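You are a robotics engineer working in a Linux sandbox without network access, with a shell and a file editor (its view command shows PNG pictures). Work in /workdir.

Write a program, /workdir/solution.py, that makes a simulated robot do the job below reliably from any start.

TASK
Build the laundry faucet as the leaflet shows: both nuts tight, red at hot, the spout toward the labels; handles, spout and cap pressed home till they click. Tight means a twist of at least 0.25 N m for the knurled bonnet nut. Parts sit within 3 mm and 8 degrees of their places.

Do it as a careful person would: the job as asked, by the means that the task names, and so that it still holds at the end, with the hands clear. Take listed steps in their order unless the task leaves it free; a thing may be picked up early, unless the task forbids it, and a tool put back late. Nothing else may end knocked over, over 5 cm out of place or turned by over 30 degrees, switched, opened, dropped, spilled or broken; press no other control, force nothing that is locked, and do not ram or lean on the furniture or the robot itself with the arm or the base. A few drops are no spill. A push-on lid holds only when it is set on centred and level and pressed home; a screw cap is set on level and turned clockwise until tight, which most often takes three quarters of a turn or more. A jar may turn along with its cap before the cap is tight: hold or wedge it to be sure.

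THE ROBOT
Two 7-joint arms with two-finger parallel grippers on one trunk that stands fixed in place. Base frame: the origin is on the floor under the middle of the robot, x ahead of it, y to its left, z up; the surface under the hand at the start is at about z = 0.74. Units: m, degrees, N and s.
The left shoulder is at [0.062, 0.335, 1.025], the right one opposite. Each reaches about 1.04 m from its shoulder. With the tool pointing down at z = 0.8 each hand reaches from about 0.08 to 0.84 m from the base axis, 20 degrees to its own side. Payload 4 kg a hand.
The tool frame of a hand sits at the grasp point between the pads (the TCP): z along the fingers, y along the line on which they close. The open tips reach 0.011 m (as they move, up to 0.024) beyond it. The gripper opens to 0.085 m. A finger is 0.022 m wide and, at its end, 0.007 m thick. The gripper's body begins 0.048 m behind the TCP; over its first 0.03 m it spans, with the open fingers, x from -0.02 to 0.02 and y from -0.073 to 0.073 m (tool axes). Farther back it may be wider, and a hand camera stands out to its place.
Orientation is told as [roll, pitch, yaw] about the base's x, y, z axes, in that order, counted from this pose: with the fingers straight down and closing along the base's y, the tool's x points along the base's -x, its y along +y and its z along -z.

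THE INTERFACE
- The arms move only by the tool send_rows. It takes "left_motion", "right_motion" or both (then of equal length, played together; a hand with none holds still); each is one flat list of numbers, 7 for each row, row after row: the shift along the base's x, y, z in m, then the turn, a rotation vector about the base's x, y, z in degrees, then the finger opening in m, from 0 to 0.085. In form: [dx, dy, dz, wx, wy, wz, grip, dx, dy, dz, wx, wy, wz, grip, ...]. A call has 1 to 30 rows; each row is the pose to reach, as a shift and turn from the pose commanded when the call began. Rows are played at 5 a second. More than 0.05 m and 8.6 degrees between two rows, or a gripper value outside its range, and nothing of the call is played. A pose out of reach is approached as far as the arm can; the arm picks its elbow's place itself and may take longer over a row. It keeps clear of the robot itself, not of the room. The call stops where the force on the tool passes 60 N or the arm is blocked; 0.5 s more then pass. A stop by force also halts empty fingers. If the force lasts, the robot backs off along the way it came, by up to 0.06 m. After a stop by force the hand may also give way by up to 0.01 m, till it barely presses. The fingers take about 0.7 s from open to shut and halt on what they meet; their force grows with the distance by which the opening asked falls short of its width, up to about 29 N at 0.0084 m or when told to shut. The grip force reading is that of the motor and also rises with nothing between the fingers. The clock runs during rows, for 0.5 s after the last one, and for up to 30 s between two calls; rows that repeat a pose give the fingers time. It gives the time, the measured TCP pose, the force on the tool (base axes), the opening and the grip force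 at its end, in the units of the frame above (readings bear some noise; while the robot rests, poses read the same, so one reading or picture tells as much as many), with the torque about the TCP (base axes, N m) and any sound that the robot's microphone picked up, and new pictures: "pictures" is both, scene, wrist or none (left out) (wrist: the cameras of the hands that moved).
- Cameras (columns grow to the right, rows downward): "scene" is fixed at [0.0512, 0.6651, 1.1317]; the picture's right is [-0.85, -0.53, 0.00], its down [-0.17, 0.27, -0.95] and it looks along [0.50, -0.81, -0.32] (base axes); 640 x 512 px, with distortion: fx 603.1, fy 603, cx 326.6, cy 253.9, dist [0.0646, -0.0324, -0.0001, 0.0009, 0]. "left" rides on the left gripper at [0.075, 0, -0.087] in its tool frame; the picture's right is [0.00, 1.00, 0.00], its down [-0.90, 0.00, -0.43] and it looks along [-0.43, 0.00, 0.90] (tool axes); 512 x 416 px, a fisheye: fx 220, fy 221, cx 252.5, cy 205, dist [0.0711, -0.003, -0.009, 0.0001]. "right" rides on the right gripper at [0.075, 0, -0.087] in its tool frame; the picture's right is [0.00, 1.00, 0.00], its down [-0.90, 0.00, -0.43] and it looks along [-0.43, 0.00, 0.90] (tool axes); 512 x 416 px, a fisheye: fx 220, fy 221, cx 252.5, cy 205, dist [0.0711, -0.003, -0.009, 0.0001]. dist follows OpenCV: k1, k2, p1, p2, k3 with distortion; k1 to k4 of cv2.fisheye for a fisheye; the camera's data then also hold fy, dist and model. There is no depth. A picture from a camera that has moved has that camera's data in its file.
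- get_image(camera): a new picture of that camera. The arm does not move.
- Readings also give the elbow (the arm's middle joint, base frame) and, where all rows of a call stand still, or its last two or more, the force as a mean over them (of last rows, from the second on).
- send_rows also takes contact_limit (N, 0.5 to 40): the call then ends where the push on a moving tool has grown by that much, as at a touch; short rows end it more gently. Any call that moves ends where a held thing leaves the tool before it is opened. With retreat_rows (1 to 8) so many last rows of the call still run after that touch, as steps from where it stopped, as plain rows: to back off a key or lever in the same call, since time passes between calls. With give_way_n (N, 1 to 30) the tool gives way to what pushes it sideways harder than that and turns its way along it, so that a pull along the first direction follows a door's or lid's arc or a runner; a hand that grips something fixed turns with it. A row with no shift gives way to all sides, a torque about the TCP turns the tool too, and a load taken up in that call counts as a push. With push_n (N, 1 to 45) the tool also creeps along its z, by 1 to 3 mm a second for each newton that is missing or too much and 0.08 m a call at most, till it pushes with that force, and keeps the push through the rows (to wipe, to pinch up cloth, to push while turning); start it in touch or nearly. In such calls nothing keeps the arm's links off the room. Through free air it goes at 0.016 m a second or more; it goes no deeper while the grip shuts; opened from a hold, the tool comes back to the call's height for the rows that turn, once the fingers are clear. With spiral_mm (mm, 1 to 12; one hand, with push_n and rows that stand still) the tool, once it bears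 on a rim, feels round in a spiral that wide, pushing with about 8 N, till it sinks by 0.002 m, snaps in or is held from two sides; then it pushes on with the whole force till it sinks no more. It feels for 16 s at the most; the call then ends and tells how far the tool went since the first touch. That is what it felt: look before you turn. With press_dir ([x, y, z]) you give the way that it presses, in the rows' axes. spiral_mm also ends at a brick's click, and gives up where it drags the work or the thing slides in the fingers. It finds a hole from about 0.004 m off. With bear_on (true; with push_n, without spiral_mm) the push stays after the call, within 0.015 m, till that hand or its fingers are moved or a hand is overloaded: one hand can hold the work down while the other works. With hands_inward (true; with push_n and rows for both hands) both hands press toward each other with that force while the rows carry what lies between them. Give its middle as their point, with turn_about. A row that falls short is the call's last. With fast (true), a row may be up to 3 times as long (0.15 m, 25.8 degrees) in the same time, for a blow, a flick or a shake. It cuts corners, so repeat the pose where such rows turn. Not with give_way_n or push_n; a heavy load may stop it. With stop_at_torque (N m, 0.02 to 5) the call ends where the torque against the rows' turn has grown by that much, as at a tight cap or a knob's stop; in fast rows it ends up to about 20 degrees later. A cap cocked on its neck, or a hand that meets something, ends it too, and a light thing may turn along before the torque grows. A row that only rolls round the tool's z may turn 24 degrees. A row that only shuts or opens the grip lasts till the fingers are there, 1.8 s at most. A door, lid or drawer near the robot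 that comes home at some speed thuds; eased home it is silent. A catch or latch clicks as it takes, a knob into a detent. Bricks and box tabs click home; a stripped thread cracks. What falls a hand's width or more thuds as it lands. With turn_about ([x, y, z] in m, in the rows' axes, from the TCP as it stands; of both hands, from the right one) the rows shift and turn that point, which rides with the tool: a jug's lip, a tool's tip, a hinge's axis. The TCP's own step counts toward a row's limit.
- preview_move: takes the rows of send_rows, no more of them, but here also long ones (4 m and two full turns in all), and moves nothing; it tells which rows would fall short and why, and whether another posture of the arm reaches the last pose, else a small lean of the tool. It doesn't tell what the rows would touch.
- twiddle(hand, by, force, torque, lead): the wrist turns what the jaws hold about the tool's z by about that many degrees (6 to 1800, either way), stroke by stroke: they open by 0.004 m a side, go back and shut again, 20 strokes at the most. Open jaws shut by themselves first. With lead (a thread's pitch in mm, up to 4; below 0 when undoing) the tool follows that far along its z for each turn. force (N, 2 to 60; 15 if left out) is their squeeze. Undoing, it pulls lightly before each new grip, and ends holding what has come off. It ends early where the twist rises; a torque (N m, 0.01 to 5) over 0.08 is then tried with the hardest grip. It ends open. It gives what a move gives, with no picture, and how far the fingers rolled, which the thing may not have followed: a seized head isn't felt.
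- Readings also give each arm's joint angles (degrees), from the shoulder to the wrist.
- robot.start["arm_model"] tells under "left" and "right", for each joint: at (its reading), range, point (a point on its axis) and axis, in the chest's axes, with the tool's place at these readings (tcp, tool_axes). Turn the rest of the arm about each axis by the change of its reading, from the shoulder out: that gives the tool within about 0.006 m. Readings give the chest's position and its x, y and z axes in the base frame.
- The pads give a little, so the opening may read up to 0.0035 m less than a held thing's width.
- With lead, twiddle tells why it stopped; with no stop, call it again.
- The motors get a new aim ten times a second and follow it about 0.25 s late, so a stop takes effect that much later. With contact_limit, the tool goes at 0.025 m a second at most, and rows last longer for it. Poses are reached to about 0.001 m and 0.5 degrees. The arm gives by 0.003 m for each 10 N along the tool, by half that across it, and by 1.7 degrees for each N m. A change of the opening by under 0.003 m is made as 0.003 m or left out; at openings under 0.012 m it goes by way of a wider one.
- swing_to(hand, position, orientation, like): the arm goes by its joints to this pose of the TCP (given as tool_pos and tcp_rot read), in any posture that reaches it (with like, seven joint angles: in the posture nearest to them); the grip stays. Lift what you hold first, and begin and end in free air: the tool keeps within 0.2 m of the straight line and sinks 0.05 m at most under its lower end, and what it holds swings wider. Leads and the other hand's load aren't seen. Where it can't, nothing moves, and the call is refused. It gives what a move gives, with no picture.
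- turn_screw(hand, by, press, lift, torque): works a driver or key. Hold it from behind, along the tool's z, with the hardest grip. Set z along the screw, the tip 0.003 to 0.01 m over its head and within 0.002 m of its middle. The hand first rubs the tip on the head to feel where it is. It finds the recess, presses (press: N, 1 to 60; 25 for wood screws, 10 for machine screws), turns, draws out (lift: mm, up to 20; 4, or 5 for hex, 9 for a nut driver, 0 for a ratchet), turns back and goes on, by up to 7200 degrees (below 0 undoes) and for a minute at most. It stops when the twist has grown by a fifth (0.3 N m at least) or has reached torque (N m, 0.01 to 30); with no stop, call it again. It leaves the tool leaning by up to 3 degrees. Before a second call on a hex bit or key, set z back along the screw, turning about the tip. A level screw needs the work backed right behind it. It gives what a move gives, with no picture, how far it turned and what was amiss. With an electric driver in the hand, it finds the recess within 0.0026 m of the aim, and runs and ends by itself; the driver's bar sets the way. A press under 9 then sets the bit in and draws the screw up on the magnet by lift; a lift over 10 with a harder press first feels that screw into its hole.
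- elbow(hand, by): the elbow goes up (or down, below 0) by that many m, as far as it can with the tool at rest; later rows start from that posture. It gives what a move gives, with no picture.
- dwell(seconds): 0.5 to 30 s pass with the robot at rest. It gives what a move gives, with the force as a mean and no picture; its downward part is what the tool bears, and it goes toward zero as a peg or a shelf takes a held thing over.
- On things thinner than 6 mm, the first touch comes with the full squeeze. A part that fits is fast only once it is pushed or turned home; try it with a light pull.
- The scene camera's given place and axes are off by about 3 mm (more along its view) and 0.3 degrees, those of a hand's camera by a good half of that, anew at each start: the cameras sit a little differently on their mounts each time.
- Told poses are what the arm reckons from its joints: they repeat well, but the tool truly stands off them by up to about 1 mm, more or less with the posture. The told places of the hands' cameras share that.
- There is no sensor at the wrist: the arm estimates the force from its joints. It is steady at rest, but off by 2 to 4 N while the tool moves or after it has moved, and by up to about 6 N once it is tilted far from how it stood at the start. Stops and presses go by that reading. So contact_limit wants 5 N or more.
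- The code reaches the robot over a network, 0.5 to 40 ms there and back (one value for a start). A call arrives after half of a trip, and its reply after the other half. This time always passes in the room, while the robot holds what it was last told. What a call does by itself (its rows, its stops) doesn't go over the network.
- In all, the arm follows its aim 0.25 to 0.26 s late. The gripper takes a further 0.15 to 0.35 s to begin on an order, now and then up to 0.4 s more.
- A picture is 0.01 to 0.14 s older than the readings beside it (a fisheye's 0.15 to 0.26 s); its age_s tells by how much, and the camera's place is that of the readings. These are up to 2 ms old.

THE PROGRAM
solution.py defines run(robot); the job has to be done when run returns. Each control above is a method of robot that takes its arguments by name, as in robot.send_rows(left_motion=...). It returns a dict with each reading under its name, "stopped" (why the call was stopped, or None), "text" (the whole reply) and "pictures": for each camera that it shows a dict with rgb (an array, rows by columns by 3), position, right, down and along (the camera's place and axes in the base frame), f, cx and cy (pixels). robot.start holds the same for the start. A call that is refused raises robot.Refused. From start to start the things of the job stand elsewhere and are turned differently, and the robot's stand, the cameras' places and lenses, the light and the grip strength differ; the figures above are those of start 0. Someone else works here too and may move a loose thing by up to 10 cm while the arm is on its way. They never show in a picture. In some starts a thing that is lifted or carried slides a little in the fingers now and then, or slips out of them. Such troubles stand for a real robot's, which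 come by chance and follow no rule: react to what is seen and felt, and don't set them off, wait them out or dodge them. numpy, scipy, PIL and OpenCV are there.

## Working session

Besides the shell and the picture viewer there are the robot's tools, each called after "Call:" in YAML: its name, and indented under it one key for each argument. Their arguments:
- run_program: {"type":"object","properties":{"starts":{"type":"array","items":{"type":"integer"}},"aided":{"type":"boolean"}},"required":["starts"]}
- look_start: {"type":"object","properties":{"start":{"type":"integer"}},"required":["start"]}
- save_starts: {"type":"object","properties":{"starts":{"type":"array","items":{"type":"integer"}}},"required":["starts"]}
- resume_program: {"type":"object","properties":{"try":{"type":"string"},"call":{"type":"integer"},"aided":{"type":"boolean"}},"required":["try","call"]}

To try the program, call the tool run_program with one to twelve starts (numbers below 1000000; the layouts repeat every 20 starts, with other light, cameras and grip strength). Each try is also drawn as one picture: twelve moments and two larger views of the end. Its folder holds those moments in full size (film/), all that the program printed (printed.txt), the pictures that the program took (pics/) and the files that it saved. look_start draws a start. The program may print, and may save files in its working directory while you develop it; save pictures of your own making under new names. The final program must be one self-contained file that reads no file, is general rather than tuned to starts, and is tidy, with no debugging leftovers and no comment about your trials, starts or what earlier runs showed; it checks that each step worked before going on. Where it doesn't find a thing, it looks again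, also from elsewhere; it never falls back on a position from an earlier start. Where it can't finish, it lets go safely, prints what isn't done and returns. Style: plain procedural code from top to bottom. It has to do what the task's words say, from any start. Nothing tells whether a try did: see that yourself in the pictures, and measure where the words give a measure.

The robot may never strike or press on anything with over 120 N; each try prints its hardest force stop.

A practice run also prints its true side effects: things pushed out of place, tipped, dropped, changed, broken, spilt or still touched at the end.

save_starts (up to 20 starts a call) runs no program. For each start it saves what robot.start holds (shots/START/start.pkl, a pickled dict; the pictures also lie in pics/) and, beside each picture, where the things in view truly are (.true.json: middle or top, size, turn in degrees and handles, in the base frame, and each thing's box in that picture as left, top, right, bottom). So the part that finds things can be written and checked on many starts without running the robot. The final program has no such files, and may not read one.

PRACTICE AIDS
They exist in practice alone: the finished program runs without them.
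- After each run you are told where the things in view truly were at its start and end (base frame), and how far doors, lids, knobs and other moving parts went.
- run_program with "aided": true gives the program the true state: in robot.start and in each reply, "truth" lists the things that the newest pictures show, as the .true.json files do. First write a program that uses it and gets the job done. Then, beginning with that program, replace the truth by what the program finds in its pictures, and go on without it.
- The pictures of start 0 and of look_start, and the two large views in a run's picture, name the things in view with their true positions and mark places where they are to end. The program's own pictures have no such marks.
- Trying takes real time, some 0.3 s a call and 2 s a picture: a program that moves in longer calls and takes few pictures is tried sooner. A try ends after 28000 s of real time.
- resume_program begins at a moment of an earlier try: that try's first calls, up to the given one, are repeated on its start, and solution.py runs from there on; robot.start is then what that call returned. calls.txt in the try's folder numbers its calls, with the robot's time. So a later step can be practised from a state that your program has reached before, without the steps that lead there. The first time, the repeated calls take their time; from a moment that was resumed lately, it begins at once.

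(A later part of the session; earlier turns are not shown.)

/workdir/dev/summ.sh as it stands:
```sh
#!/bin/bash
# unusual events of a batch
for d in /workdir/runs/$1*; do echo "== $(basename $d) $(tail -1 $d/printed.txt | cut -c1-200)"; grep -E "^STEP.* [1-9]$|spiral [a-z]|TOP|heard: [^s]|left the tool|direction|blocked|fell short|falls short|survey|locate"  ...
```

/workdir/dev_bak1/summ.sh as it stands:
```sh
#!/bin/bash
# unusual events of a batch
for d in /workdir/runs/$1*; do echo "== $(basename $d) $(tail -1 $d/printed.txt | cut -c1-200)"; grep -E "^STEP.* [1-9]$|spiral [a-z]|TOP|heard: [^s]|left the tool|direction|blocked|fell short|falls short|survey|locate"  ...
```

Call:
run_program:
  starts: [108,102,109,110,111,112,113,114,115,117,128,136]
  aided: true

```text
start 108: the program ran to its end; ended at 849 s after 467 calls; force stops 0; side effects: none; picture: runs/015_start108/film.png
truly, at the start (base frame, m): faucet body middle [0.615, 0.089, 0.776], turned -158.0 degrees; rubber valve seat middle [0.498, 0.446, 0.748], turned -93.0 degrees; valve cartridge middle [0.563, 0.443, 0.764], turned -93.0 degrees; red index plug middle [0.474, -0.181, 0.752], turned -87.0 degrees; rubber valve seat middle [0.494, 0.361, 0.748], turned -93.0 degrees; valve cartridge middle [0.558, 0.358, 0.764], turned -93.0 degrees; blue index plug middle [0.477, -0.241, 0.752], turned -87.0 degrees; spout collar middle [0.68, -0.182, 0.753], turned -87.0 degrees; breaker float middle [0.61, -0.185, 0.755], turned -87.0 degrees; knurled bonnet nut middle [0.631, 0.439, 0.752], turned -93.0 degrees; faucet handle middle [0.706, 0.435, 0.758], turned -93.0 degrees; knurled bonnet nut middle [0.626, 0.354, 0.752], turned -93.0 degrees; faucet handle middle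 [0.701, 0.35, 0.758], turned -93.0 degrees; swing spout middle [0.613, -0.315, 0.786], turned -87.0 degrees; breaker cap middle [0.54, -0.203, 0.76], turned -87.0 degrees; teal valve tray middle [0.601, 0.405, 0.746], turned -93.0 degrees
truly, at the end (base frame, m): faucet body middle [0.579, 0.063, 0.776], turned -158.0 degrees; red index plug middle [0.626, 0.082, 0.857], turned -155.0 degrees; blue index plug middle [0.532, 0.043, 0.857], turned -144.0 degrees; spout collar middle [0.579, 0.063, 0.801], turned -155.0 degrees; breaker float middle [0.579, 0.063, 0.874], turned -155.0 degrees; knurled bonnet nut middle [0.626, 0.082, 0.812], turned -13.0 degrees; faucet handle middle [0.627, 0.082, 0.842], turned 12.0 degrees; knurled bonnet nut middle [0.532, 0.044, 0.812], turned -18.0 degrees; faucet handle middle [0.532, 0.043, 0.842], turned 12.0 degrees; swing spout middle [0.556, 0.121, 0.834], turned -158.0 degrees; breaker cap middle [0.579, 0.063, 0.878], turned -156.0 degrees; hand towel middle [0.177, -0.582, 0.996], its own corners [[0.358, -0.572, 0.824], [0.008, -0.577, 0.824], [0.0, -0.603, 0.852], [0.343, -0.596, 0.852]], 7% lying open; teal spout tray middle [0.582, -0.247, 0.757], turned -88.0 degrees; teal valve tray middle [0.601, 0.405, 0.746], turned -93.0 degrees
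The faucet is built.

start 102: the program ran to its end; ended at 776 s after 429 calls; force stops 0; side effects: none; picture: runs/015_start102/film.png
truly, at the start (base frame, m): faucet body middle [0.593, 0.005, 0.776], turned 88.0 degrees; rubber valve seat middle [0.439, 0.35, 0.748], turned -94.0 degrees; valve cartridge middle [0.504, 0.346, 0.764], turned -94.0 degrees; red index plug middle [0.462, -0.179, 0.752], turned -95.0 degrees; rubber valve seat middle [0.434, 0.265, 0.748], turned -94.0 degrees; valve cartridge middle [0.499, 0.261, 0.764], turned -94.0 degrees; blue index plug middle [0.457, -0.239, 0.752], turned -95.0 degrees; spout collar middle [0.665, -0.206, 0.753], turned -95.0 degrees; breaker float middle [0.595, -0.2, 0.755], turned -95.0 degrees; knurled bonnet nut middle [0.572, 0.341, 0.752], turned -94.0 degrees; faucet handle middle [0.647, 0.337, 0.758], turned -94.0 degrees; knurled bonnet nut middle [0.567, 0.256, 0.752], turned -94.0 degrees; faucet handle middle [0.642, 0.252, 0.758], turned -94.0 degrees; swing spout middle [0.583, -0.33, 0.786], turned -95.0 degrees; breaker cap middle [0.524, -0.209, 0.76], turned -95.0 degrees; teal spout tray middle [0.561, -0.258, 0.757], turned -95.0 degrees
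truly, at the end (base frame, m): faucet body middle [0.593, 0.005, 0.776], turned 88.0 degrees; red index plug middle [0.592, -0.046, 0.857], turned -96.0 degrees; blue index plug middle [0.595, 0.056, 0.857], turned -96.0 degrees; spout collar middle [0.593, 0.004, 0.801], turned -96.0 degrees; knurled bonnet nut middle [0.592, -0.046, 0.812], turned -131.0 degrees; faucet handle middle [0.592, -0.046, 0.842], turned -95.0 degrees; knurled bonnet nut middle [0.594, 0.055, 0.812], turned -111.0 degrees; faucet handle middle [0.595, 0.056, 0.842], turned -95.0 degrees; swing spout middle [0.655, 0.002, 0.834], turned 88.0 degrees; breaker cap middle [0.593, 0.005, 0.878], turned -96.0 degrees; teal valve tray middle [0.542, 0.308, 0.746], turned -94.0 degrees; teal spout tray middle [0.559, -0.258, 0.757], turned -95.0 degrees; hand towel middle [0.127, -0.632, 0.996], its own corners [[0.308, -0.622, 0.824], [-0.042, -0.627, 0.824], [-0.05, -0.653, 0.852], [0.293, -0.646, 0.852]], 7% lying open
The faucet is built.

start 109: the program ran to its end; ended at 760 s after 415 calls; force stops 0; side effects: none; picture: runs/015_start109/film.png
truly, at the start (base frame, m): faucet body middle [0.461, 0.01, 0.776], turned -9.0 degrees; rubber valve seat middle [0.388, 0.316, 0.748], turned -87.0 degrees; valve cartridge middle [0.453, 0.32, 0.764], turned -87.0 degrees; red index plug middle [0.386, -0.224, 0.752], turned -86.0 degrees; rubber valve seat middle [0.393, 0.231, 0.748], turned -87.0 degrees; valve cartridge middle [0.458, 0.235, 0.764], turned -87.0 degrees; blue index plug middle [0.39, -0.283, 0.752], turned -86.0 degrees; spout collar middle [0.591, -0.22, 0.753], turned -86.0 degrees; breaker float middle [0.521, -0.225, 0.755], turned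 -86.0 degrees; knurled bonnet nut middle [0.521, 0.323, 0.752], turned -87.0 degrees; faucet handle middle [0.596, 0.327, 0.758], turned -87.0 degrees; knurled bonnet nut middle [0.525, 0.238, 0.752], turned -87.0 degrees; faucet handle middle [0.6, 0.243, 0.758], turned -87.0 degrees; swing spout middle [0.527, -0.355, 0.786], turned -86.0 degrees; breaker cap middle [0.452, -0.244, 0.76], turned -86.0 degrees; teal valve tray middle [0.495, 0.287, 0.746], turned -87.0 degrees
truly, at the end (base frame, m): faucet body middle [0.461, 0.01, 0.776], turned -9.0 degrees; red index plug middle [0.41, 0.018, 0.857], turned 175.0 degrees; blue index plug middle [0.511, 0.002, 0.857], turned -163.0 degrees; spout collar middle [0.46, 0.01, 0.801], turned 175.0 degrees; breaker float middle [0.521, -0.225, 0.755], turned -86.0 degrees; knurled bonnet nut middle [0.411, 0.018, 0.812], turned -28.0 degrees; faucet handle middle [0.511, 0.002, 0.842], turned -5.0 degrees; knurled bonnet nut middle [0.511, 0.002, 0.812], turned -28.0 degrees; faucet handle middle [0.41, 0.018, 0.842], turned -5.0 degrees; swing spout middle [0.449, -0.051, 0.834], turned -11.0 degrees; breaker cap middle [0.452, -0.244, 0.76], turned -86.0 degrees; teal spout tray middle [0.494, -0.287, 0.757], turned -86.0 degrees; teal valve tray middle [0.495, 0.287, 0.746], turned -87.0 degrees; hand towel middle [0.077, -0.632, 0.996], its own corners [[0.258, -0.622, 0.824], [-0.092, -0.627, 0.824], [-0.1, -0.653, 0.852], [0.243, -0.646, 0.852]], 7% lying open
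Not done: spout (middle), float (middle), cap (middle)

start 110: the program ran to its end; ended at 822 s after 428 calls; force stops 0; side effects: none; picture: runs/015_start110/film.png
truly, at the start (base frame, m): faucet body middle [0.403, -0.063, 0.776], turned 15.0 degrees; rubber valve seat middle [0.326, 0.246, 0.748], turned -87.0 degrees; valve cartridge middle [0.391, 0.249, 0.764], turned -87.0 degrees; red index plug middle [0.354, -0.372, 0.752], turned -88.0 degrees; rubber valve seat middle [0.331, 0.161, 0.748], turned -87.0 degrees; valve cartridge middle [0.396, 0.164, 0.764], turned -87.0 degrees; blue index plug middle [0.357, -0.432, 0.752], turned -88.0 degrees; spout collar middle [0.56, -0.373, 0.753], turned -88.0 degrees; breaker float middle [0.49, -0.376, 0.755], turned -88.0 degrees; knurled bonnet nut middle [0.459, 0.253, 0.752], turned -87.0 degrees; faucet handle middle [0.534, 0.257, 0.758], turned -87.0 degrees; knurled bonnet nut middle [0.464, 0.168, 0.752], turned -87.0 degrees; faucet handle middle [0.538, 0.172, 0.758], turned -87.0 degrees; swing spout middle [0.493, -0.506, 0.786], turned -88.0 degrees; breaker cap middle [0.42, -0.394, 0.76], turned -88.0 degrees; teal spout tray middle [0.462, -0.438, 0.757], turned -88.0 degrees
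truly, at the end (base frame, m): faucet body middle [0.403, -0.063, 0.776], turned 16.0 degrees; red index plug middle [0.355, -0.077, 0.857], turned -162.0 degrees; blue index plug middle [0.453, -0.05, 0.857], turned -156.0 degrees; spout collar middle [0.404, -0.063, 0.801], turned -161.0 degrees; breaker float middle [0.403, -0.063, 0.874], turned -162.0 degrees; knurled bonnet nut middle [0.452, -0.049, 0.812], turned -10.0 degrees; faucet handle middle [0.453, -0.049, 0.842], turned 19.0 degrees; knurled bonnet nut middle [0.354, -0.076, 0.812], turned -6.0 degrees; faucet handle middle [0.355, -0.077, 0.842], turned 25.0 degrees; swing spout middle [0.419, -0.123, 0.834], turned 15.0 degrees; breaker cap middle [0.403, -0.063, 0.878], turned -154.0 degrees; teal spout tray middle [0.461, -0.437, 0.757], turned -88.0 degrees; teal valve tray middle [0.433, 0.217, 0.746], turned -87.0 degrees
The faucet is built.

start 111: the program ran to its end; ended at 856 s after 464 calls; force stops 0; side effects: none; picture: runs/015_start111/film.png
truly, at the start (base frame, m): faucet body middle [0.561, -0.035, 0.776], turned -17.0 degrees; rubber valve seat middle [0.507, 0.313, 0.748], turned -92.0 degrees; valve cartridge middle [0.572, 0.311, 0.764], turned -92.0 degrees; red index plug middle [0.496, -0.254, 0.752], turned -82.0 degrees; rubber valve seat middle [0.504, 0.228, 0.748], turned -92.0 degrees; valve cartridge middle [0.569, 0.226, 0.764], turned -92.0 degrees; blue index plug middle [0.504, -0.313, 0.752], turned -82.0 degrees; spout collar middle [0.7, -0.236, 0.753], turned -82.0 degrees; breaker float middle [0.631, -0.246, 0.755], turned -82.0 degrees; knurled bonnet nut middle [0.64, 0.309, 0.752], turned -92.0 degrees; faucet handle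 middle [0.715, 0.307, 0.758], turned -92.0 degrees; knurled bonnet nut middle [0.637, 0.224, 0.752], turned -92.0 degrees; faucet handle middle [0.712, 0.222, 0.758], turned -92.0 degrees; swing spout middle [0.646, -0.375, 0.786], turned -82.0 degrees; breaker cap middle [0.563, -0.27, 0.76], turned -82.0 degrees; teal spout tray middle [0.609, -0.309, 0.757], turned -82.0 degrees
truly, at the end (base frame, m): faucet body middle [0.56, -0.035, 0.776], turned -17.0 degrees; red index plug middle [0.512, -0.02, 0.857], turned 172.0 degrees; blue index plug middle [0.609, -0.05, 0.857], turned 171.0 degrees; spout collar middle [0.56, -0.035, 0.801], turned 171.0 degrees; breaker float middle [0.56, -0.035, 0.874], turned 171.0 degrees; knurled bonnet nut middle [0.512, -0.02, 0.812], turned -46.0 degrees; faucet handle middle [0.609, -0.05, 0.842], turned -19.0 degrees; knurled bonnet nut middle [0.609, -0.05, 0.812], turned -47.0 degrees; faucet handle middle [0.511, -0.02, 0.842], turned -19.0 degrees; swing spout middle [0.542, -0.094, 0.834], turned -17.0 degrees; breaker cap middle [0.56, -0.035, 0.878], turned 172.0 degrees; teal spout tray middle [0.608, -0.309, 0.757], turned -82.0 degrees; teal valve tray middle [0.611, 0.275, 0.746], turned -92.0 degrees
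The faucet is built.

start 112: the program ran to its end; ended at 822 s after 441 calls; force stops 0; side effects: none; picture: runs/015_start112/film.png
truly, at the start (base frame, m): faucet body middle [0.58, 0.052, 0.776], turned 177.0 degrees; rubber valve seat middle [0.481, 0.381, 0.748], turned -89.0 degrees; valve cartridge middle [0.546, 0.382, 0.764], turned -89.0 degrees; red index plug middle [0.497, -0.169, 0.752], turned -93.0 degrees; rubber valve seat middle [0.482, 0.296, 0.748], turned -89.0 degrees; valve cartridge middle [0.547, 0.297, 0.764], turned -89.0 degrees; blue index plug middle [0.494, -0.229, 0.752], turned -93.0 degrees; spout collar middle [0.701, -0.189, 0.753], turned -93.0 degrees; breaker float middle [0.632, -0.185, 0.755], turned -93.0 degrees; knurled bonnet nut middle [0.614, 0.383, 0.752], turned -89.0 degrees; faucet handle middle [0.689, 0.384, 0.758], turned -89.0 degrees; knurled bonnet nut middle [0.615, 0.298, 0.752], turned -89.0 degrees; faucet handle middle [0.69, 0.299, 0.758], turned -89.0 degrees; swing spout middle [0.624, -0.315, 0.786], turned -93.0 degrees; breaker cap middle [0.561, -0.197, 0.76], turned -93.0 degrees; teal spout tray middle [0.599, -0.244, 0.757], turned -93.0 degrees
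truly, at the end (base frame, m): faucet body middle [0.571, 0.05, 0.776], turned 177.0 degrees; valve cartridge middle [0.521, 0.052, 0.821], turned -1.0 degrees; red index plug middle [0.622, 0.047, 0.857], turned 174.0 degrees; blue index plug middle [0.521, 0.052, 0.857], turned 175.0 degrees; spout collar middle [0.571, 0.05, 0.801], turned 175.0 degrees; breaker float middle [0.571, 0.05, 0.874], turned 175.0 degrees; knurled bonnet nut middle [0.622, 0.047, 0.812], turned -28.0 degrees; faucet handle middle [0.521, 0.052, 0.842], turned -1.0 degrees; knurled bonnet nut middle [0.521, 0.052, 0.812], turned -22.0 degrees; faucet handle middle [0.622, 0.048, 0.842], turned -2.0 degrees; swing spout middle [0.576, 0.112, 0.834], turned 176.0 degrees; breaker cap middle [0.571, 0.05, 0.878], turned 174.0 degrees; teal valve tray middle [0.587, 0.347, 0.746], turned -89.0 degrees; teal spout tray middle [0.599, -0.244, 0.757], turned -93.0 degrees; hand towel middle [0.177, -0.632, 0.996], its own corners [[0.358, -0.622, 0.824], [0.008, -0.627, 0.824], [0.0, -0.653, 0.852], [0.343, -0.646, 0.852]], 7% lying open
The faucet is built.

start 113: the program ran to its end; ended at 821 s after 437 calls; force stops 0; side effects: none; picture: runs/015_start113/film.png
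truly, at the start (base frame, m): faucet body middle [0.595, -0.057, 0.776], turned 87.0 degrees; rubber valve seat middle [0.476, 0.31, 0.748], turned -90.0 degrees; valve cartridge middle [0.541, 0.309, 0.764], turned -90.0 degrees; red index plug middle [0.477, -0.327, 0.752], turned -82.0 degrees; rubber valve seat middle [0.475, 0.225, 0.748], turned -90.0 degrees; valve cartridge middle [0.54, 0.224, 0.764], turned -90.0 degrees; blue index plug middle [0.486, -0.386, 0.752], turned -82.0 degrees; spout collar middle [0.682, -0.307, 0.753], turned -82.0 degrees; breaker float middle [0.612, -0.317, 0.755], turned -82.0 degrees; knurled bonnet nut middle [0.609, 0.309, 0.752], turned -90.0 degrees; faucet handle middle [0.684, 0.309, 0.758], turned -90.0 degrees; knurled bonnet nut middle [0.608, 0.224, 0.752], turned -90.0 degrees; faucet handle middle [0.683, 0.224, 0.758], turned -90.0 degrees; swing spout middle [0.629, -0.446, 0.786], turned -82.0 degrees; breaker cap middle [0.545, -0.342, 0.76], turned -82.0 degrees; teal valve tray middle [0.581, 0.274, 0.746], turned -90.0 degrees
truly, at the end (base frame, m): faucet body middle [0.585, -0.049, 0.776], turned 88.0 degrees; red index plug middle [0.584, -0.1, 0.857], turned -84.0 degrees; blue index plug middle [0.588, 0.001, 0.857], turned -84.0 degrees; spout collar middle [0.586, -0.05, 0.801], turned -84.0 degrees; knurled bonnet nut middle [0.583, -0.1, 0.812], turned -128.0 degrees; faucet handle middle [0.588, 0.001, 0.842], turned -93.0 degrees; knurled bonnet nut middle [0.587, 0.001, 0.812], turned -114.0 degrees; faucet handle middle [0.583, -0.1, 0.842], turned -93.0 degrees; swing spout middle [0.647, -0.05, 0.834], turned 90.0 degrees; breaker cap middle [0.585, -0.049, 0.878], turned -84.0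 degrees; teal valve tray middle [0.581, 0.274, 0.746], turned -90.0 degrees; teal spout tray middle [0.591, -0.381, 0.757], turned -82.0 degrees
The faucet is built.

start 114: the program ran to its end; ended at 775 s after 424 calls; force stops 0; side effects: none; picture: runs/015_start114/film.png
truly, at the start (base frame, m): faucet body middle [0.521, -0.016, 0.776], turned 104.0 degrees; rubber valve seat middle [0.433, 0.299, 0.748], turned -94.0 degrees; valve cartridge middle [0.498, 0.295, 0.764], turned -94.0 degrees; red index plug middle [0.438, -0.253, 0.752], turned -82.0 degrees; rubber valve seat middle [0.427, 0.215, 0.748], turned -94.0 degrees; valve cartridge middle [0.492, 0.21, 0.764], turned -94.0 degrees; blue index plug middle [0.446, -0.312, 0.752], turned -82.0 degrees; spout collar middle [0.643, -0.234, 0.753], turned -82.0 degrees; breaker float middle [0.573, -0.244, 0.755], turned -82.0 degrees; knurled bonnet nut middle [0.566, 0.29, 0.752], turned -94.0 degrees; faucet handle middle [0.641, 0.285, 0.758], turned -94.0 degrees; knurled bonnet nut middle [0.56, 0.205, 0.752], turned -94.0 degrees; faucet handle middle [0.634, 0.2, 0.758], turned -94.0 degrees; swing spout middle [0.589, -0.373, 0.786], turned -82.0 degrees; breaker cap middle [0.506, -0.268, 0.76], turned -82.0 degrees; teal valve tray middle [0.535, 0.257, 0.746], turned -94.0 degrees
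truly, at the end (base frame, m): faucet body middle [0.521, -0.016, 0.776], turned 104.0 degrees; red index plug middle [0.534, -0.066, 0.857], turned -68.0 degrees; blue index plug middle [0.51, 0.034, 0.857], turned -68.0 degrees; spout collar middle [0.521, -0.015, 0.801], turned -68.0 degrees; knurled bonnet nut middle [0.533, -0.065, 0.812], turned -104.0 degrees; faucet handle middle [0.533, -0.066, 0.842], turned -81.0 degrees; knurled bonnet nut middle [0.509, 0.034, 0.812], turned -109.0 degrees; faucet handle middle [0.51, 0.034, 0.842], turned -81.0 degrees; swing spout middle [0.581, -0.002, 0.834], turned 103.0 degrees; breaker cap middle [0.521, -0.016, 0.878], turned -67.0 degrees; teal spout tray middle [0.551, -0.307, 0.757], turned -82.0 degrees; teal valve tray middle [0.535, 0.257, 0.746], turned -94.0 degrees; hand towel middle [0.127, -0.682, 0.996], its own corners [[0.308, -0.672, 0.824], [-0.042, -0.677, 0.824], [-0.05, -0.703, 0.852], [0.293, -0.696, 0.852]], 7% lying open
The faucet is built.

start 115: the program ran to its end; ended at 806 s after 427 calls; force stops 0; side effects: none; picture: runs/015_start115/film.png
truly, at the start (base frame, m): faucet body middle [0.492, -0.082, 0.776], turned -16.0 degrees; rubber valve seat middle [0.44, 0.184, 0.748], turned -84.0 degrees; valve cartridge middle [0.505, 0.191, 0.764], turned -84.0 degrees; red index plug middle [0.463, -0.283, 0.752], turned -94.0 degrees; rubber valve seat middle [0.449, 0.099, 0.748], turned -84.0 degrees; valve cartridge middle [0.514, 0.106, 0.764], turned -84.0 degrees; blue index plug middle [0.459, -0.343, 0.752], turned -94.0 degrees; spout collar middle [0.667, -0.306, 0.753], turned -94.0 degrees; breaker float middle [0.597, -0.302, 0.755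], turned -94.0 degrees; knurled bonnet nut middle [0.573, 0.198, 0.752], turned -84.0 degrees; faucet handle middle [0.647, 0.206, 0.758], turned -84.0 degrees; knurled bonnet nut middle [0.582, 0.113, 0.752], turned -84.0 degrees; faucet handle middle [0.656, 0.121, 0.758], turned -84.0 degrees; swing spout middle [0.586, -0.431, 0.786], turned -94.0 degrees; breaker cap middle [0.526, -0.312, 0.76], turned -94.0 degrees; teal valve tray middle [0.549, 0.16, 0.746], turned -84.0 degrees
truly, at the end (base frame, m): faucet body middle [0.492, -0.082, 0.776], turned -16.0 degrees; red index plug middle [0.444, -0.068, 0.857], turned 160.0 degrees; blue index plug middle [0.541, -0.096, 0.857], turned 160.0 degrees; spout collar middle [0.492, -0.082, 0.801], turned 160.0 degrees; breaker float middle [0.493, -0.082, 0.874], turned 160.0 degrees; knurled bonnet nut middle [0.444, -0.068, 0.812], turned -34.0 degrees; faucet handle middle [0.541, -0.096, 0.842], turned -9.0 degrees; knurled bonnet nut middle [0.541, -0.096, 0.812], turned -44.0 degrees; faucet handle middle [0.444, -0.068, 0.842], turned -10.0 degrees; swing spout middle [0.475, -0.141, 0.834], turned -16.0 degrees; breaker cap middle [0.492, -0.082, 0.878], turned 160.0 degrees; teal spout tray middle [0.563, -0.359, 0.757], turned -94.0 degrees; teal valve tray middle [0.549, 0.16, 0.746], turned -84.0 degrees; blue tape gun middle [0.561, 0.594, 0.769], turned 10.0 degrees
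The faucet is built.

start 117: the program ran to its end; ended at 824 s after 436 calls; force stops 0; side effects: none; picture: runs/015_start117/film.png
truly, at the start (base frame, m): faucet body middle [0.434, -0.066, 0.776], turned -21.0 degrees; rubber valve seat middle [0.377, 0.266, 0.748], turned -86.0 degrees; valve cartridge middle [0.442, 0.27, 0.764], turned -86.0 degrees; red index plug middle [0.38, -0.301, 0.752], turned -77.0 degrees; rubber valve seat middle [0.383, 0.181, 0.748], turned -86.0 degrees; valve cartridge middle [0.448, 0.186, 0.764], turned -86.0 degrees; blue index plug middle [0.393, -0.36, 0.752], turned -77.0 degrees; spout collar middle [0.582, -0.265, 0.753], turned -77.0 degrees; breaker float middle [0.513, -0.281, 0.755], turned -77.0 degrees; knurled bonnet nut middle [0.51, 0.276, 0.752], turned -86.0 degrees; faucet handle middle [0.584, 0.281, 0.758], turned -86.0 degrees; knurled bonnet nut middle [0.516, 0.191, 0.752], turned -86.0 degrees; faucet handle middle [0.591, 0.196, 0.758], turned -86.0 degrees; swing spout middle [0.54, -0.408, 0.786], turned -77.0 degrees; breaker cap middle [0.449, -0.311, 0.76], turned -77.0 degrees; teal spout tray middle [0.497, -0.346, 0.757], turned -77.0 degrees
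truly, at the end (base frame, m): faucet body middle [0.434, -0.065, 0.776], turned -21.0 degrees; red index plug middle [0.387, -0.047, 0.857], turned 171.0 degrees; blue index plug middle [0.482, -0.083, 0.857], turned 172.0 degrees; spout collar middle [0.435, -0.065, 0.801], turned 173.0 degrees; breaker float middle [0.435, -0.066, 0.874], turned 172.0 degrees; knurled bonnet nut middle [0.387, -0.047, 0.812], turned -33.0 degrees; faucet handle middle [0.482, -0.083, 0.842], turned -15.0 degrees; knurled bonnet nut middle [0.482, -0.083, 0.812], turned -39.0 degrees; faucet handle middle [0.387, -0.047, 0.842], turned -16.0 degrees; swing spout middle [0.412, -0.123, 0.834], turned -22.0 degrees; breaker cap middle [0.434, -0.065, 0.878], turned 171.0 degrees; teal spout tray middle [0.498, -0.346, 0.757], turned -77.0 degrees; teal valve tray middle [0.484, 0.239, 0.746], turned -86.0 degrees
The faucet is built.

start 128: the program ran to its end; ended at 864 s after 472 calls; force stops 0; side effects: none; picture: runs/015_start128/film.png
truly, at the start (base frame, m): faucet body middle [0.615, 0.089, 0.776], turned -158.0 degrees; rubber valve seat middle [0.498, 0.446, 0.748], turned -93.0 degrees; valve cartridge middle [0.563, 0.443, 0.764], turned -93.0 degrees; red index plug middle [0.474, -0.181, 0.752], turned -87.0 degrees; rubber valve seat middle [0.494, 0.361, 0.748], turned -93.0 degrees; valve cartridge middle [0.558, 0.358, 0.764], turned -93.0 degrees; blue index plug middle [0.477, -0.241, 0.752], turned -87.0 degrees; spout collar middle [0.68, -0.182, 0.753], turned -87.0 degrees; breaker float middle [0.61, -0.185, 0.755], turned -87.0 degrees; knurled bonnet nut middle [0.631, 0.439, 0.752], turned -93.0 degrees; faucet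 handle middle [0.706, 0.435, 0.758], turned -93.0 degrees; knurled bonnet nut middle [0.626, 0.354, 0.752], turned -93.0 degrees; faucet handle middle [0.701, 0.35, 0.758], turned -93.0 degrees; swing spout middle [0.613, -0.315, 0.786], turned -87.0 degrees; breaker cap middle [0.54, -0.203, 0.76], turned -87.0 degrees; teal spout tray middle [0.582, -0.247, 0.757], turned -87.0 degrees
truly, at the end (base frame, m): faucet body middle [0.582, 0.063, 0.776], turned -158.0 degrees; red index plug middle [0.63, 0.083, 0.857], turned -154.0 degrees; blue index plug middle [0.536, 0.044, 0.857], turned -136.0 degrees; spout collar middle [0.583, 0.063, 0.801], turned -155.0 degrees; breaker float middle [0.583, 0.063, 0.874], turned -155.0 degrees; knurled bonnet nut middle [0.629, 0.083, 0.812], turned 1.0 degrees; faucet handle middle [0.536, 0.044, 0.842], turned 18.0 degrees; knurled bonnet nut middle [0.535, 0.044, 0.812], turned -5.0 degrees; faucet handle middle [0.63, 0.083, 0.842], turned 19.0 degrees; swing spout middle [0.561, 0.122, 0.834], turned -160.0 degrees; breaker cap middle [0.582, 0.063, 0.878], turned -150.0 degrees; hand towel middle [0.177, -0.582, 0.996], its own corners [[0.358, -0.572, 0.824], [0.008, -0.577, 0.824], [0.0, -0.603, 0.852], [0.343, -0.596, 0.852]], 7% lying open; teal spout tray middle [0.582, -0.247, 0.757], turned -88.0 degrees; teal valve tray middle [0.601, 0.405, 0.746], turned -93.0 degrees
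The faucet is built.

start 136: the program ran to its end; ended at 802 s after 445 calls; force stops 0; side effects: none; picture: runs/015_start136/film.png
truly, at the start (base frame, m): faucet body middle [0.623, -0.052, 0.776], turned -97.0 degrees; rubber valve seat middle [0.465, 0.315, 0.748], turned -95.0 degrees; valve cartridge middle [0.53, 0.309, 0.764], turned -95.0 degrees; red index plug middle [0.438, -0.293, 0.752], turned -87.0 degrees; rubber valve seat middle [0.457, 0.231, 0.748], turned -95.0 degrees; valve cartridge middle [0.522, 0.225, 0.764], turned -95.0 degrees; blue index plug middle [0.441, -0.353, 0.752], turned -87.0 degrees; spout collar middle [0.643, -0.293, 0.753], turned -87.0 degrees; breaker float middle [0.573, -0.296, 0.755], turned -87.0 degrees; knurled bonnet nut middle [0.598, 0.303, 0.752], turned -95.0 degrees; faucet handle middle [0.672, 0.296, 0.758], turned -95.0 degrees; knurled bonnet nut middle [0.59, 0.218, 0.752], turned -95.0 degrees; faucet handle middle [0.665, 0.211, 0.758], turned -95.0 degrees; swing spout middle [0.578, -0.426, 0.786], turned -87.0 degrees; breaker cap middle [0.504, -0.315, 0.76], turned -87.0 degrees; teal spout tray middle [0.546, -0.358, 0.757], turned -87.0 degrees
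truly, at the end (base frame, m): faucet body middle [0.601, -0.034, 0.776], turned -93.0 degrees; red index plug middle [0.604, 0.016, 0.857], turned -84.0 degrees; blue index plug middle [0.598, -0.085, 0.857], turned -90.0 degrees; spout collar middle [0.601, -0.034, 0.801], turned -91.0 degrees; knurled bonnet nut middle [0.604, 0.016, 0.812], turned -126.0 degrees; faucet handle middle [0.598, -0.085, 0.842], turned -99.0 degrees; knurled bonnet nut middle [0.598, -0.085, 0.812], turned -126.0 degrees; faucet handle middle [0.604, 0.016, 0.842], turned -98.0 degrees; swing spout middle [0.539, -0.033, 0.834], turned -92.0 degrees; breaker cap middle [0.601, -0.034, 0.878], turned -90.0 degrees; teal spout tray middle [0.546, -0.357, 0.757], turned -87.0 degrees; teal valve tray middle [0.567, 0.271, 0.746], turned -95.0 degrees
The faucet is built.
```

```bash
cd /workdir; dev/summ.sh 015 | sed -E 's/( [0-9]+)? TOP (seat|cartridge|red plug|blue plug) -?0\.[0-9]\|//g'; awk '/^STEP spout/{p=1} p{print}' runs/015_start109/log.txt | cut -c1-220 | tail -62 | grep -v "^   shot" | head -50; grep -m1 keys runs/015_start109/log.txt
```

```text
== 015_start102 The faucet is built.
 2 locate| seat survey| collar survey| handle survey| 2 red plug survey| direction 0.0|
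== 015_start108 The faucet is built.
 4 locate| seat survey|STEP seat cold 1| seat survey| collar survey| 4 handle survey| direction 0.0|
== 015_start109 Not done: spout (middle), float (middle), cap (middle)
 locate| seat survey| collar survey| 3 handle survey| 4 direction -3.0|
== 015_start110 The faucet is built.
 locate| seat survey| FOOT after spiral seat 0.8093| FOOT after spiral cartridge 0.8| FOOT after spiral cartridge 0.8011| collar survey| FOOT after spiral red plug 0.8493| FOOT after spiral blue plug 0.8493| direction -1.0| FOOT after spiral float 0.8623| FOOT after spiral cap 0.8634|
== 015_start111 The faucet is built.
 locate| seat survey|STEP seat hot 1| seat survey| FOOT after spiral seat 0.8105|STEP seat cold 1| seat survey| collar survey| 2 red plug survey| direction -1.0|
== 015_start112 The faucet is built.
 2 locate| seat survey| collar survey| handle survey| FOOT after spiral handle 0.8276| 2 red plug survey| FOOT after spiral blue plug 0.8492| direction -0.5|
== 015_start113 The faucet is built.
 2 locate| seat survey| FOOT after spiral cartridge 0.8008| collar survey| FOOT after spiral red plug 0.8491| FOOT after spiral spout 0.7936| direction 2.5| FOOT after spiral float 0.8623|
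== 015_start114 The faucet is built.
 locate| seat survey| collar survey| handle survey| FOOT after spiral blue plug 0.8494| direction -0.5|
== 015_start115 The faucet is built.
 4 locate| seat survey| collar survey| FOOT after spiral blue plug 0.849| direction -0.5| FOOT after spiral cap 0.8633|
== 015_start117 The faucet is built.
 locate| seat survey| 2 TOP seat -1.1| 2 TOP seat -1.4| TOP cartridge -1.4| TOP cartridge -1.5| FOOT after spiral cartridge 0.7992| 2 TOP cartridge -1.6| collar survey| 3 handle survey| FOOT after spiral handle 0.8281| FOOT after spiral red plug 0.8514| FOOT after spiral blue plug 0.849| FOOT after spiral spout 0.7932| direction -1.0| FOOT after spiral float 0.862| FOOT after spiral cap 0.8638|
== 015_start128 The faucet is built.
 4 locate| seat survey|STEP seat cold 1| seat survey| FOOT after spiral cartridge 0.8003| collar survey| 3 handle survey| FOOT after spiral red plug 0.8492| FOOT after spiral blue plug 0.849| direction -2.0| FOOT after spiral float 0.8624| FOOT after spiral cap 0.8635|
== 015_start136 The faucet is built.
 2 locate| seat survey| collar survey| handle survey| FOOT after spiral red plug 0.8496| FOOT after spiral blue plug 0.8493| FOOT after spiral spout 0.7978| direction 2.0| FOOT after spiral float 0.8624|
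   t706.0 r [386.7  21.1 922. ] e [-0.1  0.2  0. ] [0.0, 0.2, 171.5] F [1.4, 0.3, 0.6] w 0.0445 0.1  
  body [ 0.4609  0.01   -8.6554] True 0.96
  check spout [-0.1  0.2] 0.03 1.0 True
   t707.3 r [386.8  21.1 921.9] e [ 0.1 -0.2 -0.1] [0.0, 0.1, 171.5] F [1.3, 0.3, 1.0] w 0.0445 0.0  
  body [ 0.4608  0.0102 -8.6878] True 0.97
  direction -3.0
   t708.6 r [386.9  21.1 922. ] e [ 0.2 -0.5  0. ] [0.0, 0.1, 171.5] F [1.4, 0.1, 0.8] w 0.0445 0.1  
  body [ 0.4609  0.0103 -8.6839] True 0.95
   t709.7 r [460.8  10.9 921.7] e [-0.1  0.6 -0.3] [0.2, -0.3, 168.5] F [0.7, 0.9, 0.7] w 0.0445 0.1  
   t710.6 r [461.   10.  913.9] e [ 0.1 -0.3 -0.1] [0.2, -0.1, 168.5] F [0.6, 0.5, -0.8] w 0.0445 0.1  
   t712.6 r [461.1   9.9 886.6] e [ 0.2 -0.3 -0.4] [0.2, 0.0, 168.5] F [0.0, 1.4, 1.2] w 0.0445 0.0 {'contact_limit': 8} 
   t714.2 r [461.1  10.2 886.8] e [ 0.2 -0.  -0.2] [0.2, 0.0, 168.5] F [-0.2, 1.8, 1.2] w 0.024 38.4  
   t715.3 r [461.2  10.2 886.8] e [ 0.3 -0.  -0.2] [0.2, 0.0, 170.7] F [0.2, 0.1, 0.4] w 0.024 38.0  
   t716.5 r [461.2  10.2 886.8] e [ 0.3 -0.  -0.2] [0.2, 0.0, 171.2] F [0.2, -0.2, 0.5] w 0.0445 0.2  
   t717.4 r [460.8  10.  922. ] e [-0.1 -0.2  0. ] [0.1, 0.0, 171.2] F [2.6, 0.4, -0.2] w 0.0445 0.1  
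   t718.7 r [386.4  21.4 921.5] e [-0.3 -0.2 -0.5] [0.2, 0.0, 171.2] F [1.5, 1.1, 0.5] w 0.0445 0.1  
  body [ 0.4611  0.0103 -8.5904] True 0.96
  direction -3.0
   t720.0 r [386.5  21.3 921.3] e [-0.4 -0.2 -0.7] [0.2, 0.0, 171.2] F [1.8, 1.0, 0.5] w 0.0445 0.0  
  body [ 0.4609  0.0102 -8.5922] True 0.95
   t721.1 r [461.3  10.  921.4] e [ 0.4 -0.2 -0.6] [-0.2, -0.3, 168.3] F [1.0, 1.1, 0.7] w 0.0445 0.1  
   t722.0 r [461.2  10.  914.5] e [ 0.3 -0.2  0.5] [-0.2, -0.1, 168.3] F [0.9, 1.0, 0.0] w 0.0445 0.0  
   t724.0 r [461.  10. 886.] e [ 0.1 -0.2 -1. ] [-0.2, -0.2, 168.3] F [2.4, 0.4, 0.1] w 0.0445 0.1 {'contact_limit': 8} 
   t725.3 r [461.   10.2 887.4] e [0.1 0.  0.4] [0.2, 0.1, 168.3] F [0.4, -0.5, 3.1] w 0.024 38.0  
   t726.5 r [461.2  10.2 887.4] e [0.3 0.  0.4] [0.2, 0.2, 171.0] F [1.0, 1.3, 1.7] w 0.024 37.1  
   t727.8 r [461.2  10.2 887.4] e [0.3 0.  0.4] [0.2, 0.2, 171.5] F [1.0, 1.6, 1.5] w 0.0445 0.1  
   t728.7 r [460.4  10.1 921.9] e [-0.5 -0.1 -0.1] [0.1, 0.2, 171.5] F [0.5, 0.4, -1.0] w 0.0445 0.1  
   t730.1 r [386.5  21.4 922. ] e [-0.2 -0.   0. ] [0.2, 0.2, 171.5] F [0.7, 1.3, 0.4] w 0.0445 0.0  
  body [ 0.4607  0.0101 -8.7269] True 0.92
  direction -3.0
   t731.4 r [386.7  21.3 921.9] e [ 0.1 -0.2 -0.1] [0.2, 0.2, 171.5] F [0.8, 1.4, 0.4] w 0.0445 0.0  
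  body [ 0.4608  0.0103 -8.7411] True 0.93
   t732.6 r [461.2   9.5 922.1] e [ 0.4 -0.8  0.1] [-0.1, -0.1, 168.2] F [-0.1, 1.3, -0.7] w 0.0445 0.0  
   t733.5 r [460.5  10.3 913.5] e [-0.3  0.  -0.5] [-0.1, -0.1, 168.3] F [-0.1, 0.3, -0.3] w 0.0445 0.1  
   t735.4 r [460.8  10.6 886.4] e [ 0.1  0.3 -0.6] [-0.1, -0.1, 168.2] F [1.5, 1.4, -0.9] w 0.0445 0.0 {'contact_limit': 8} 
   t736.8 r [460.5  10.2 886.9] e [-0.2 -0.1 -0.1] [0.0, -0.1, 168.2] F [1.0, 1.3, -0.4] w 0.024 38.1  
   t737.9 r [460.5  10.2 886.9] e [-0.2 -0.1 -0.1] [0.0, -0.1, 170.8] F [0.9, 0.1, -1.0] w 0.024 37.8  
   t739.0 r [460.5  10.2 886.9] e [-0.2 -0.1 -0.1] [0.0, -0.1, 171.3] F [1.4, 0.3, -0.8] w 0.0445 0.0  
   t740.0 r [460.6  10.  921.8] e [-0.1 -0.3 -0.2] [0.0, -0.1, 171.3] F [1.2, 0.1, -0.8] w 0.0445 0.2  
   t741.3 r [386.5  21.3 922.7] e [-0.2 -0.4  0.7] [0.0, -0.1, 171.3] F [1.3, 0.6, 0.8] w 0.0445 0.1  
  body [ 0.461   0.0102 -8.7491] True 0.92
  direction -3.0
   t742.6 r [386.7  21.5 921.8] e [-0.2 -0.1 -0.2] [0.0, -0.1, 171.3] F [1.3, 1.2, 0.5] w 0.0445 0.0  
  body [ 0.4611  0.0104 -8.7379] True 0.92
   t743.7 r [460.6  11.1 921.1] e [-0.5  0.7 -0.9] [0.0, -0.2, 168.3] F [1.3, 0.2, 0.0] w 0.0445 0.1  
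   t744.6 r [461.5  10.3 913.7] e [ 0.4 -0.1 -0.3] [0.0, 0.0, 168.3] F [0.5, -0.1, 0.3] w 0.0445 0.0  
   t746.5 r [461.4  10.3 886.8] e [ 0.3 -0.1 -0.2] [0.0, 0.0, 168.3] F [2.6, 0.5, 0.8] w 0.0445 0.0 {'contact_limit': 8} 
   t748.2 r [461.3  10.  887.1] e [ 0.2 -0.4  0.1] [0.0, 0.0, 168.2] F [1.8, -0.8, 0.9] w 0.024 37.5  
   t749.3 r [461.    9.9 887.2] e [-0.1 -0.5  0.2] [0.1, 0.0, 170.8] F [0.4, -1.9, 0.7] w 0.024 38.0  
   t750.4 r [461.   10.3 887.4] e [-0.1 -0.1  0.4] [0.1, 0.0, 171.3] F [1.1, 0.4, -0.2] w 0.0445 0.0  
  keys ['stopped', 'text', 'clock', 'chest position', 'chest axes', 'fingers rolled', 'strokes', 'truth', 'pictures']
```

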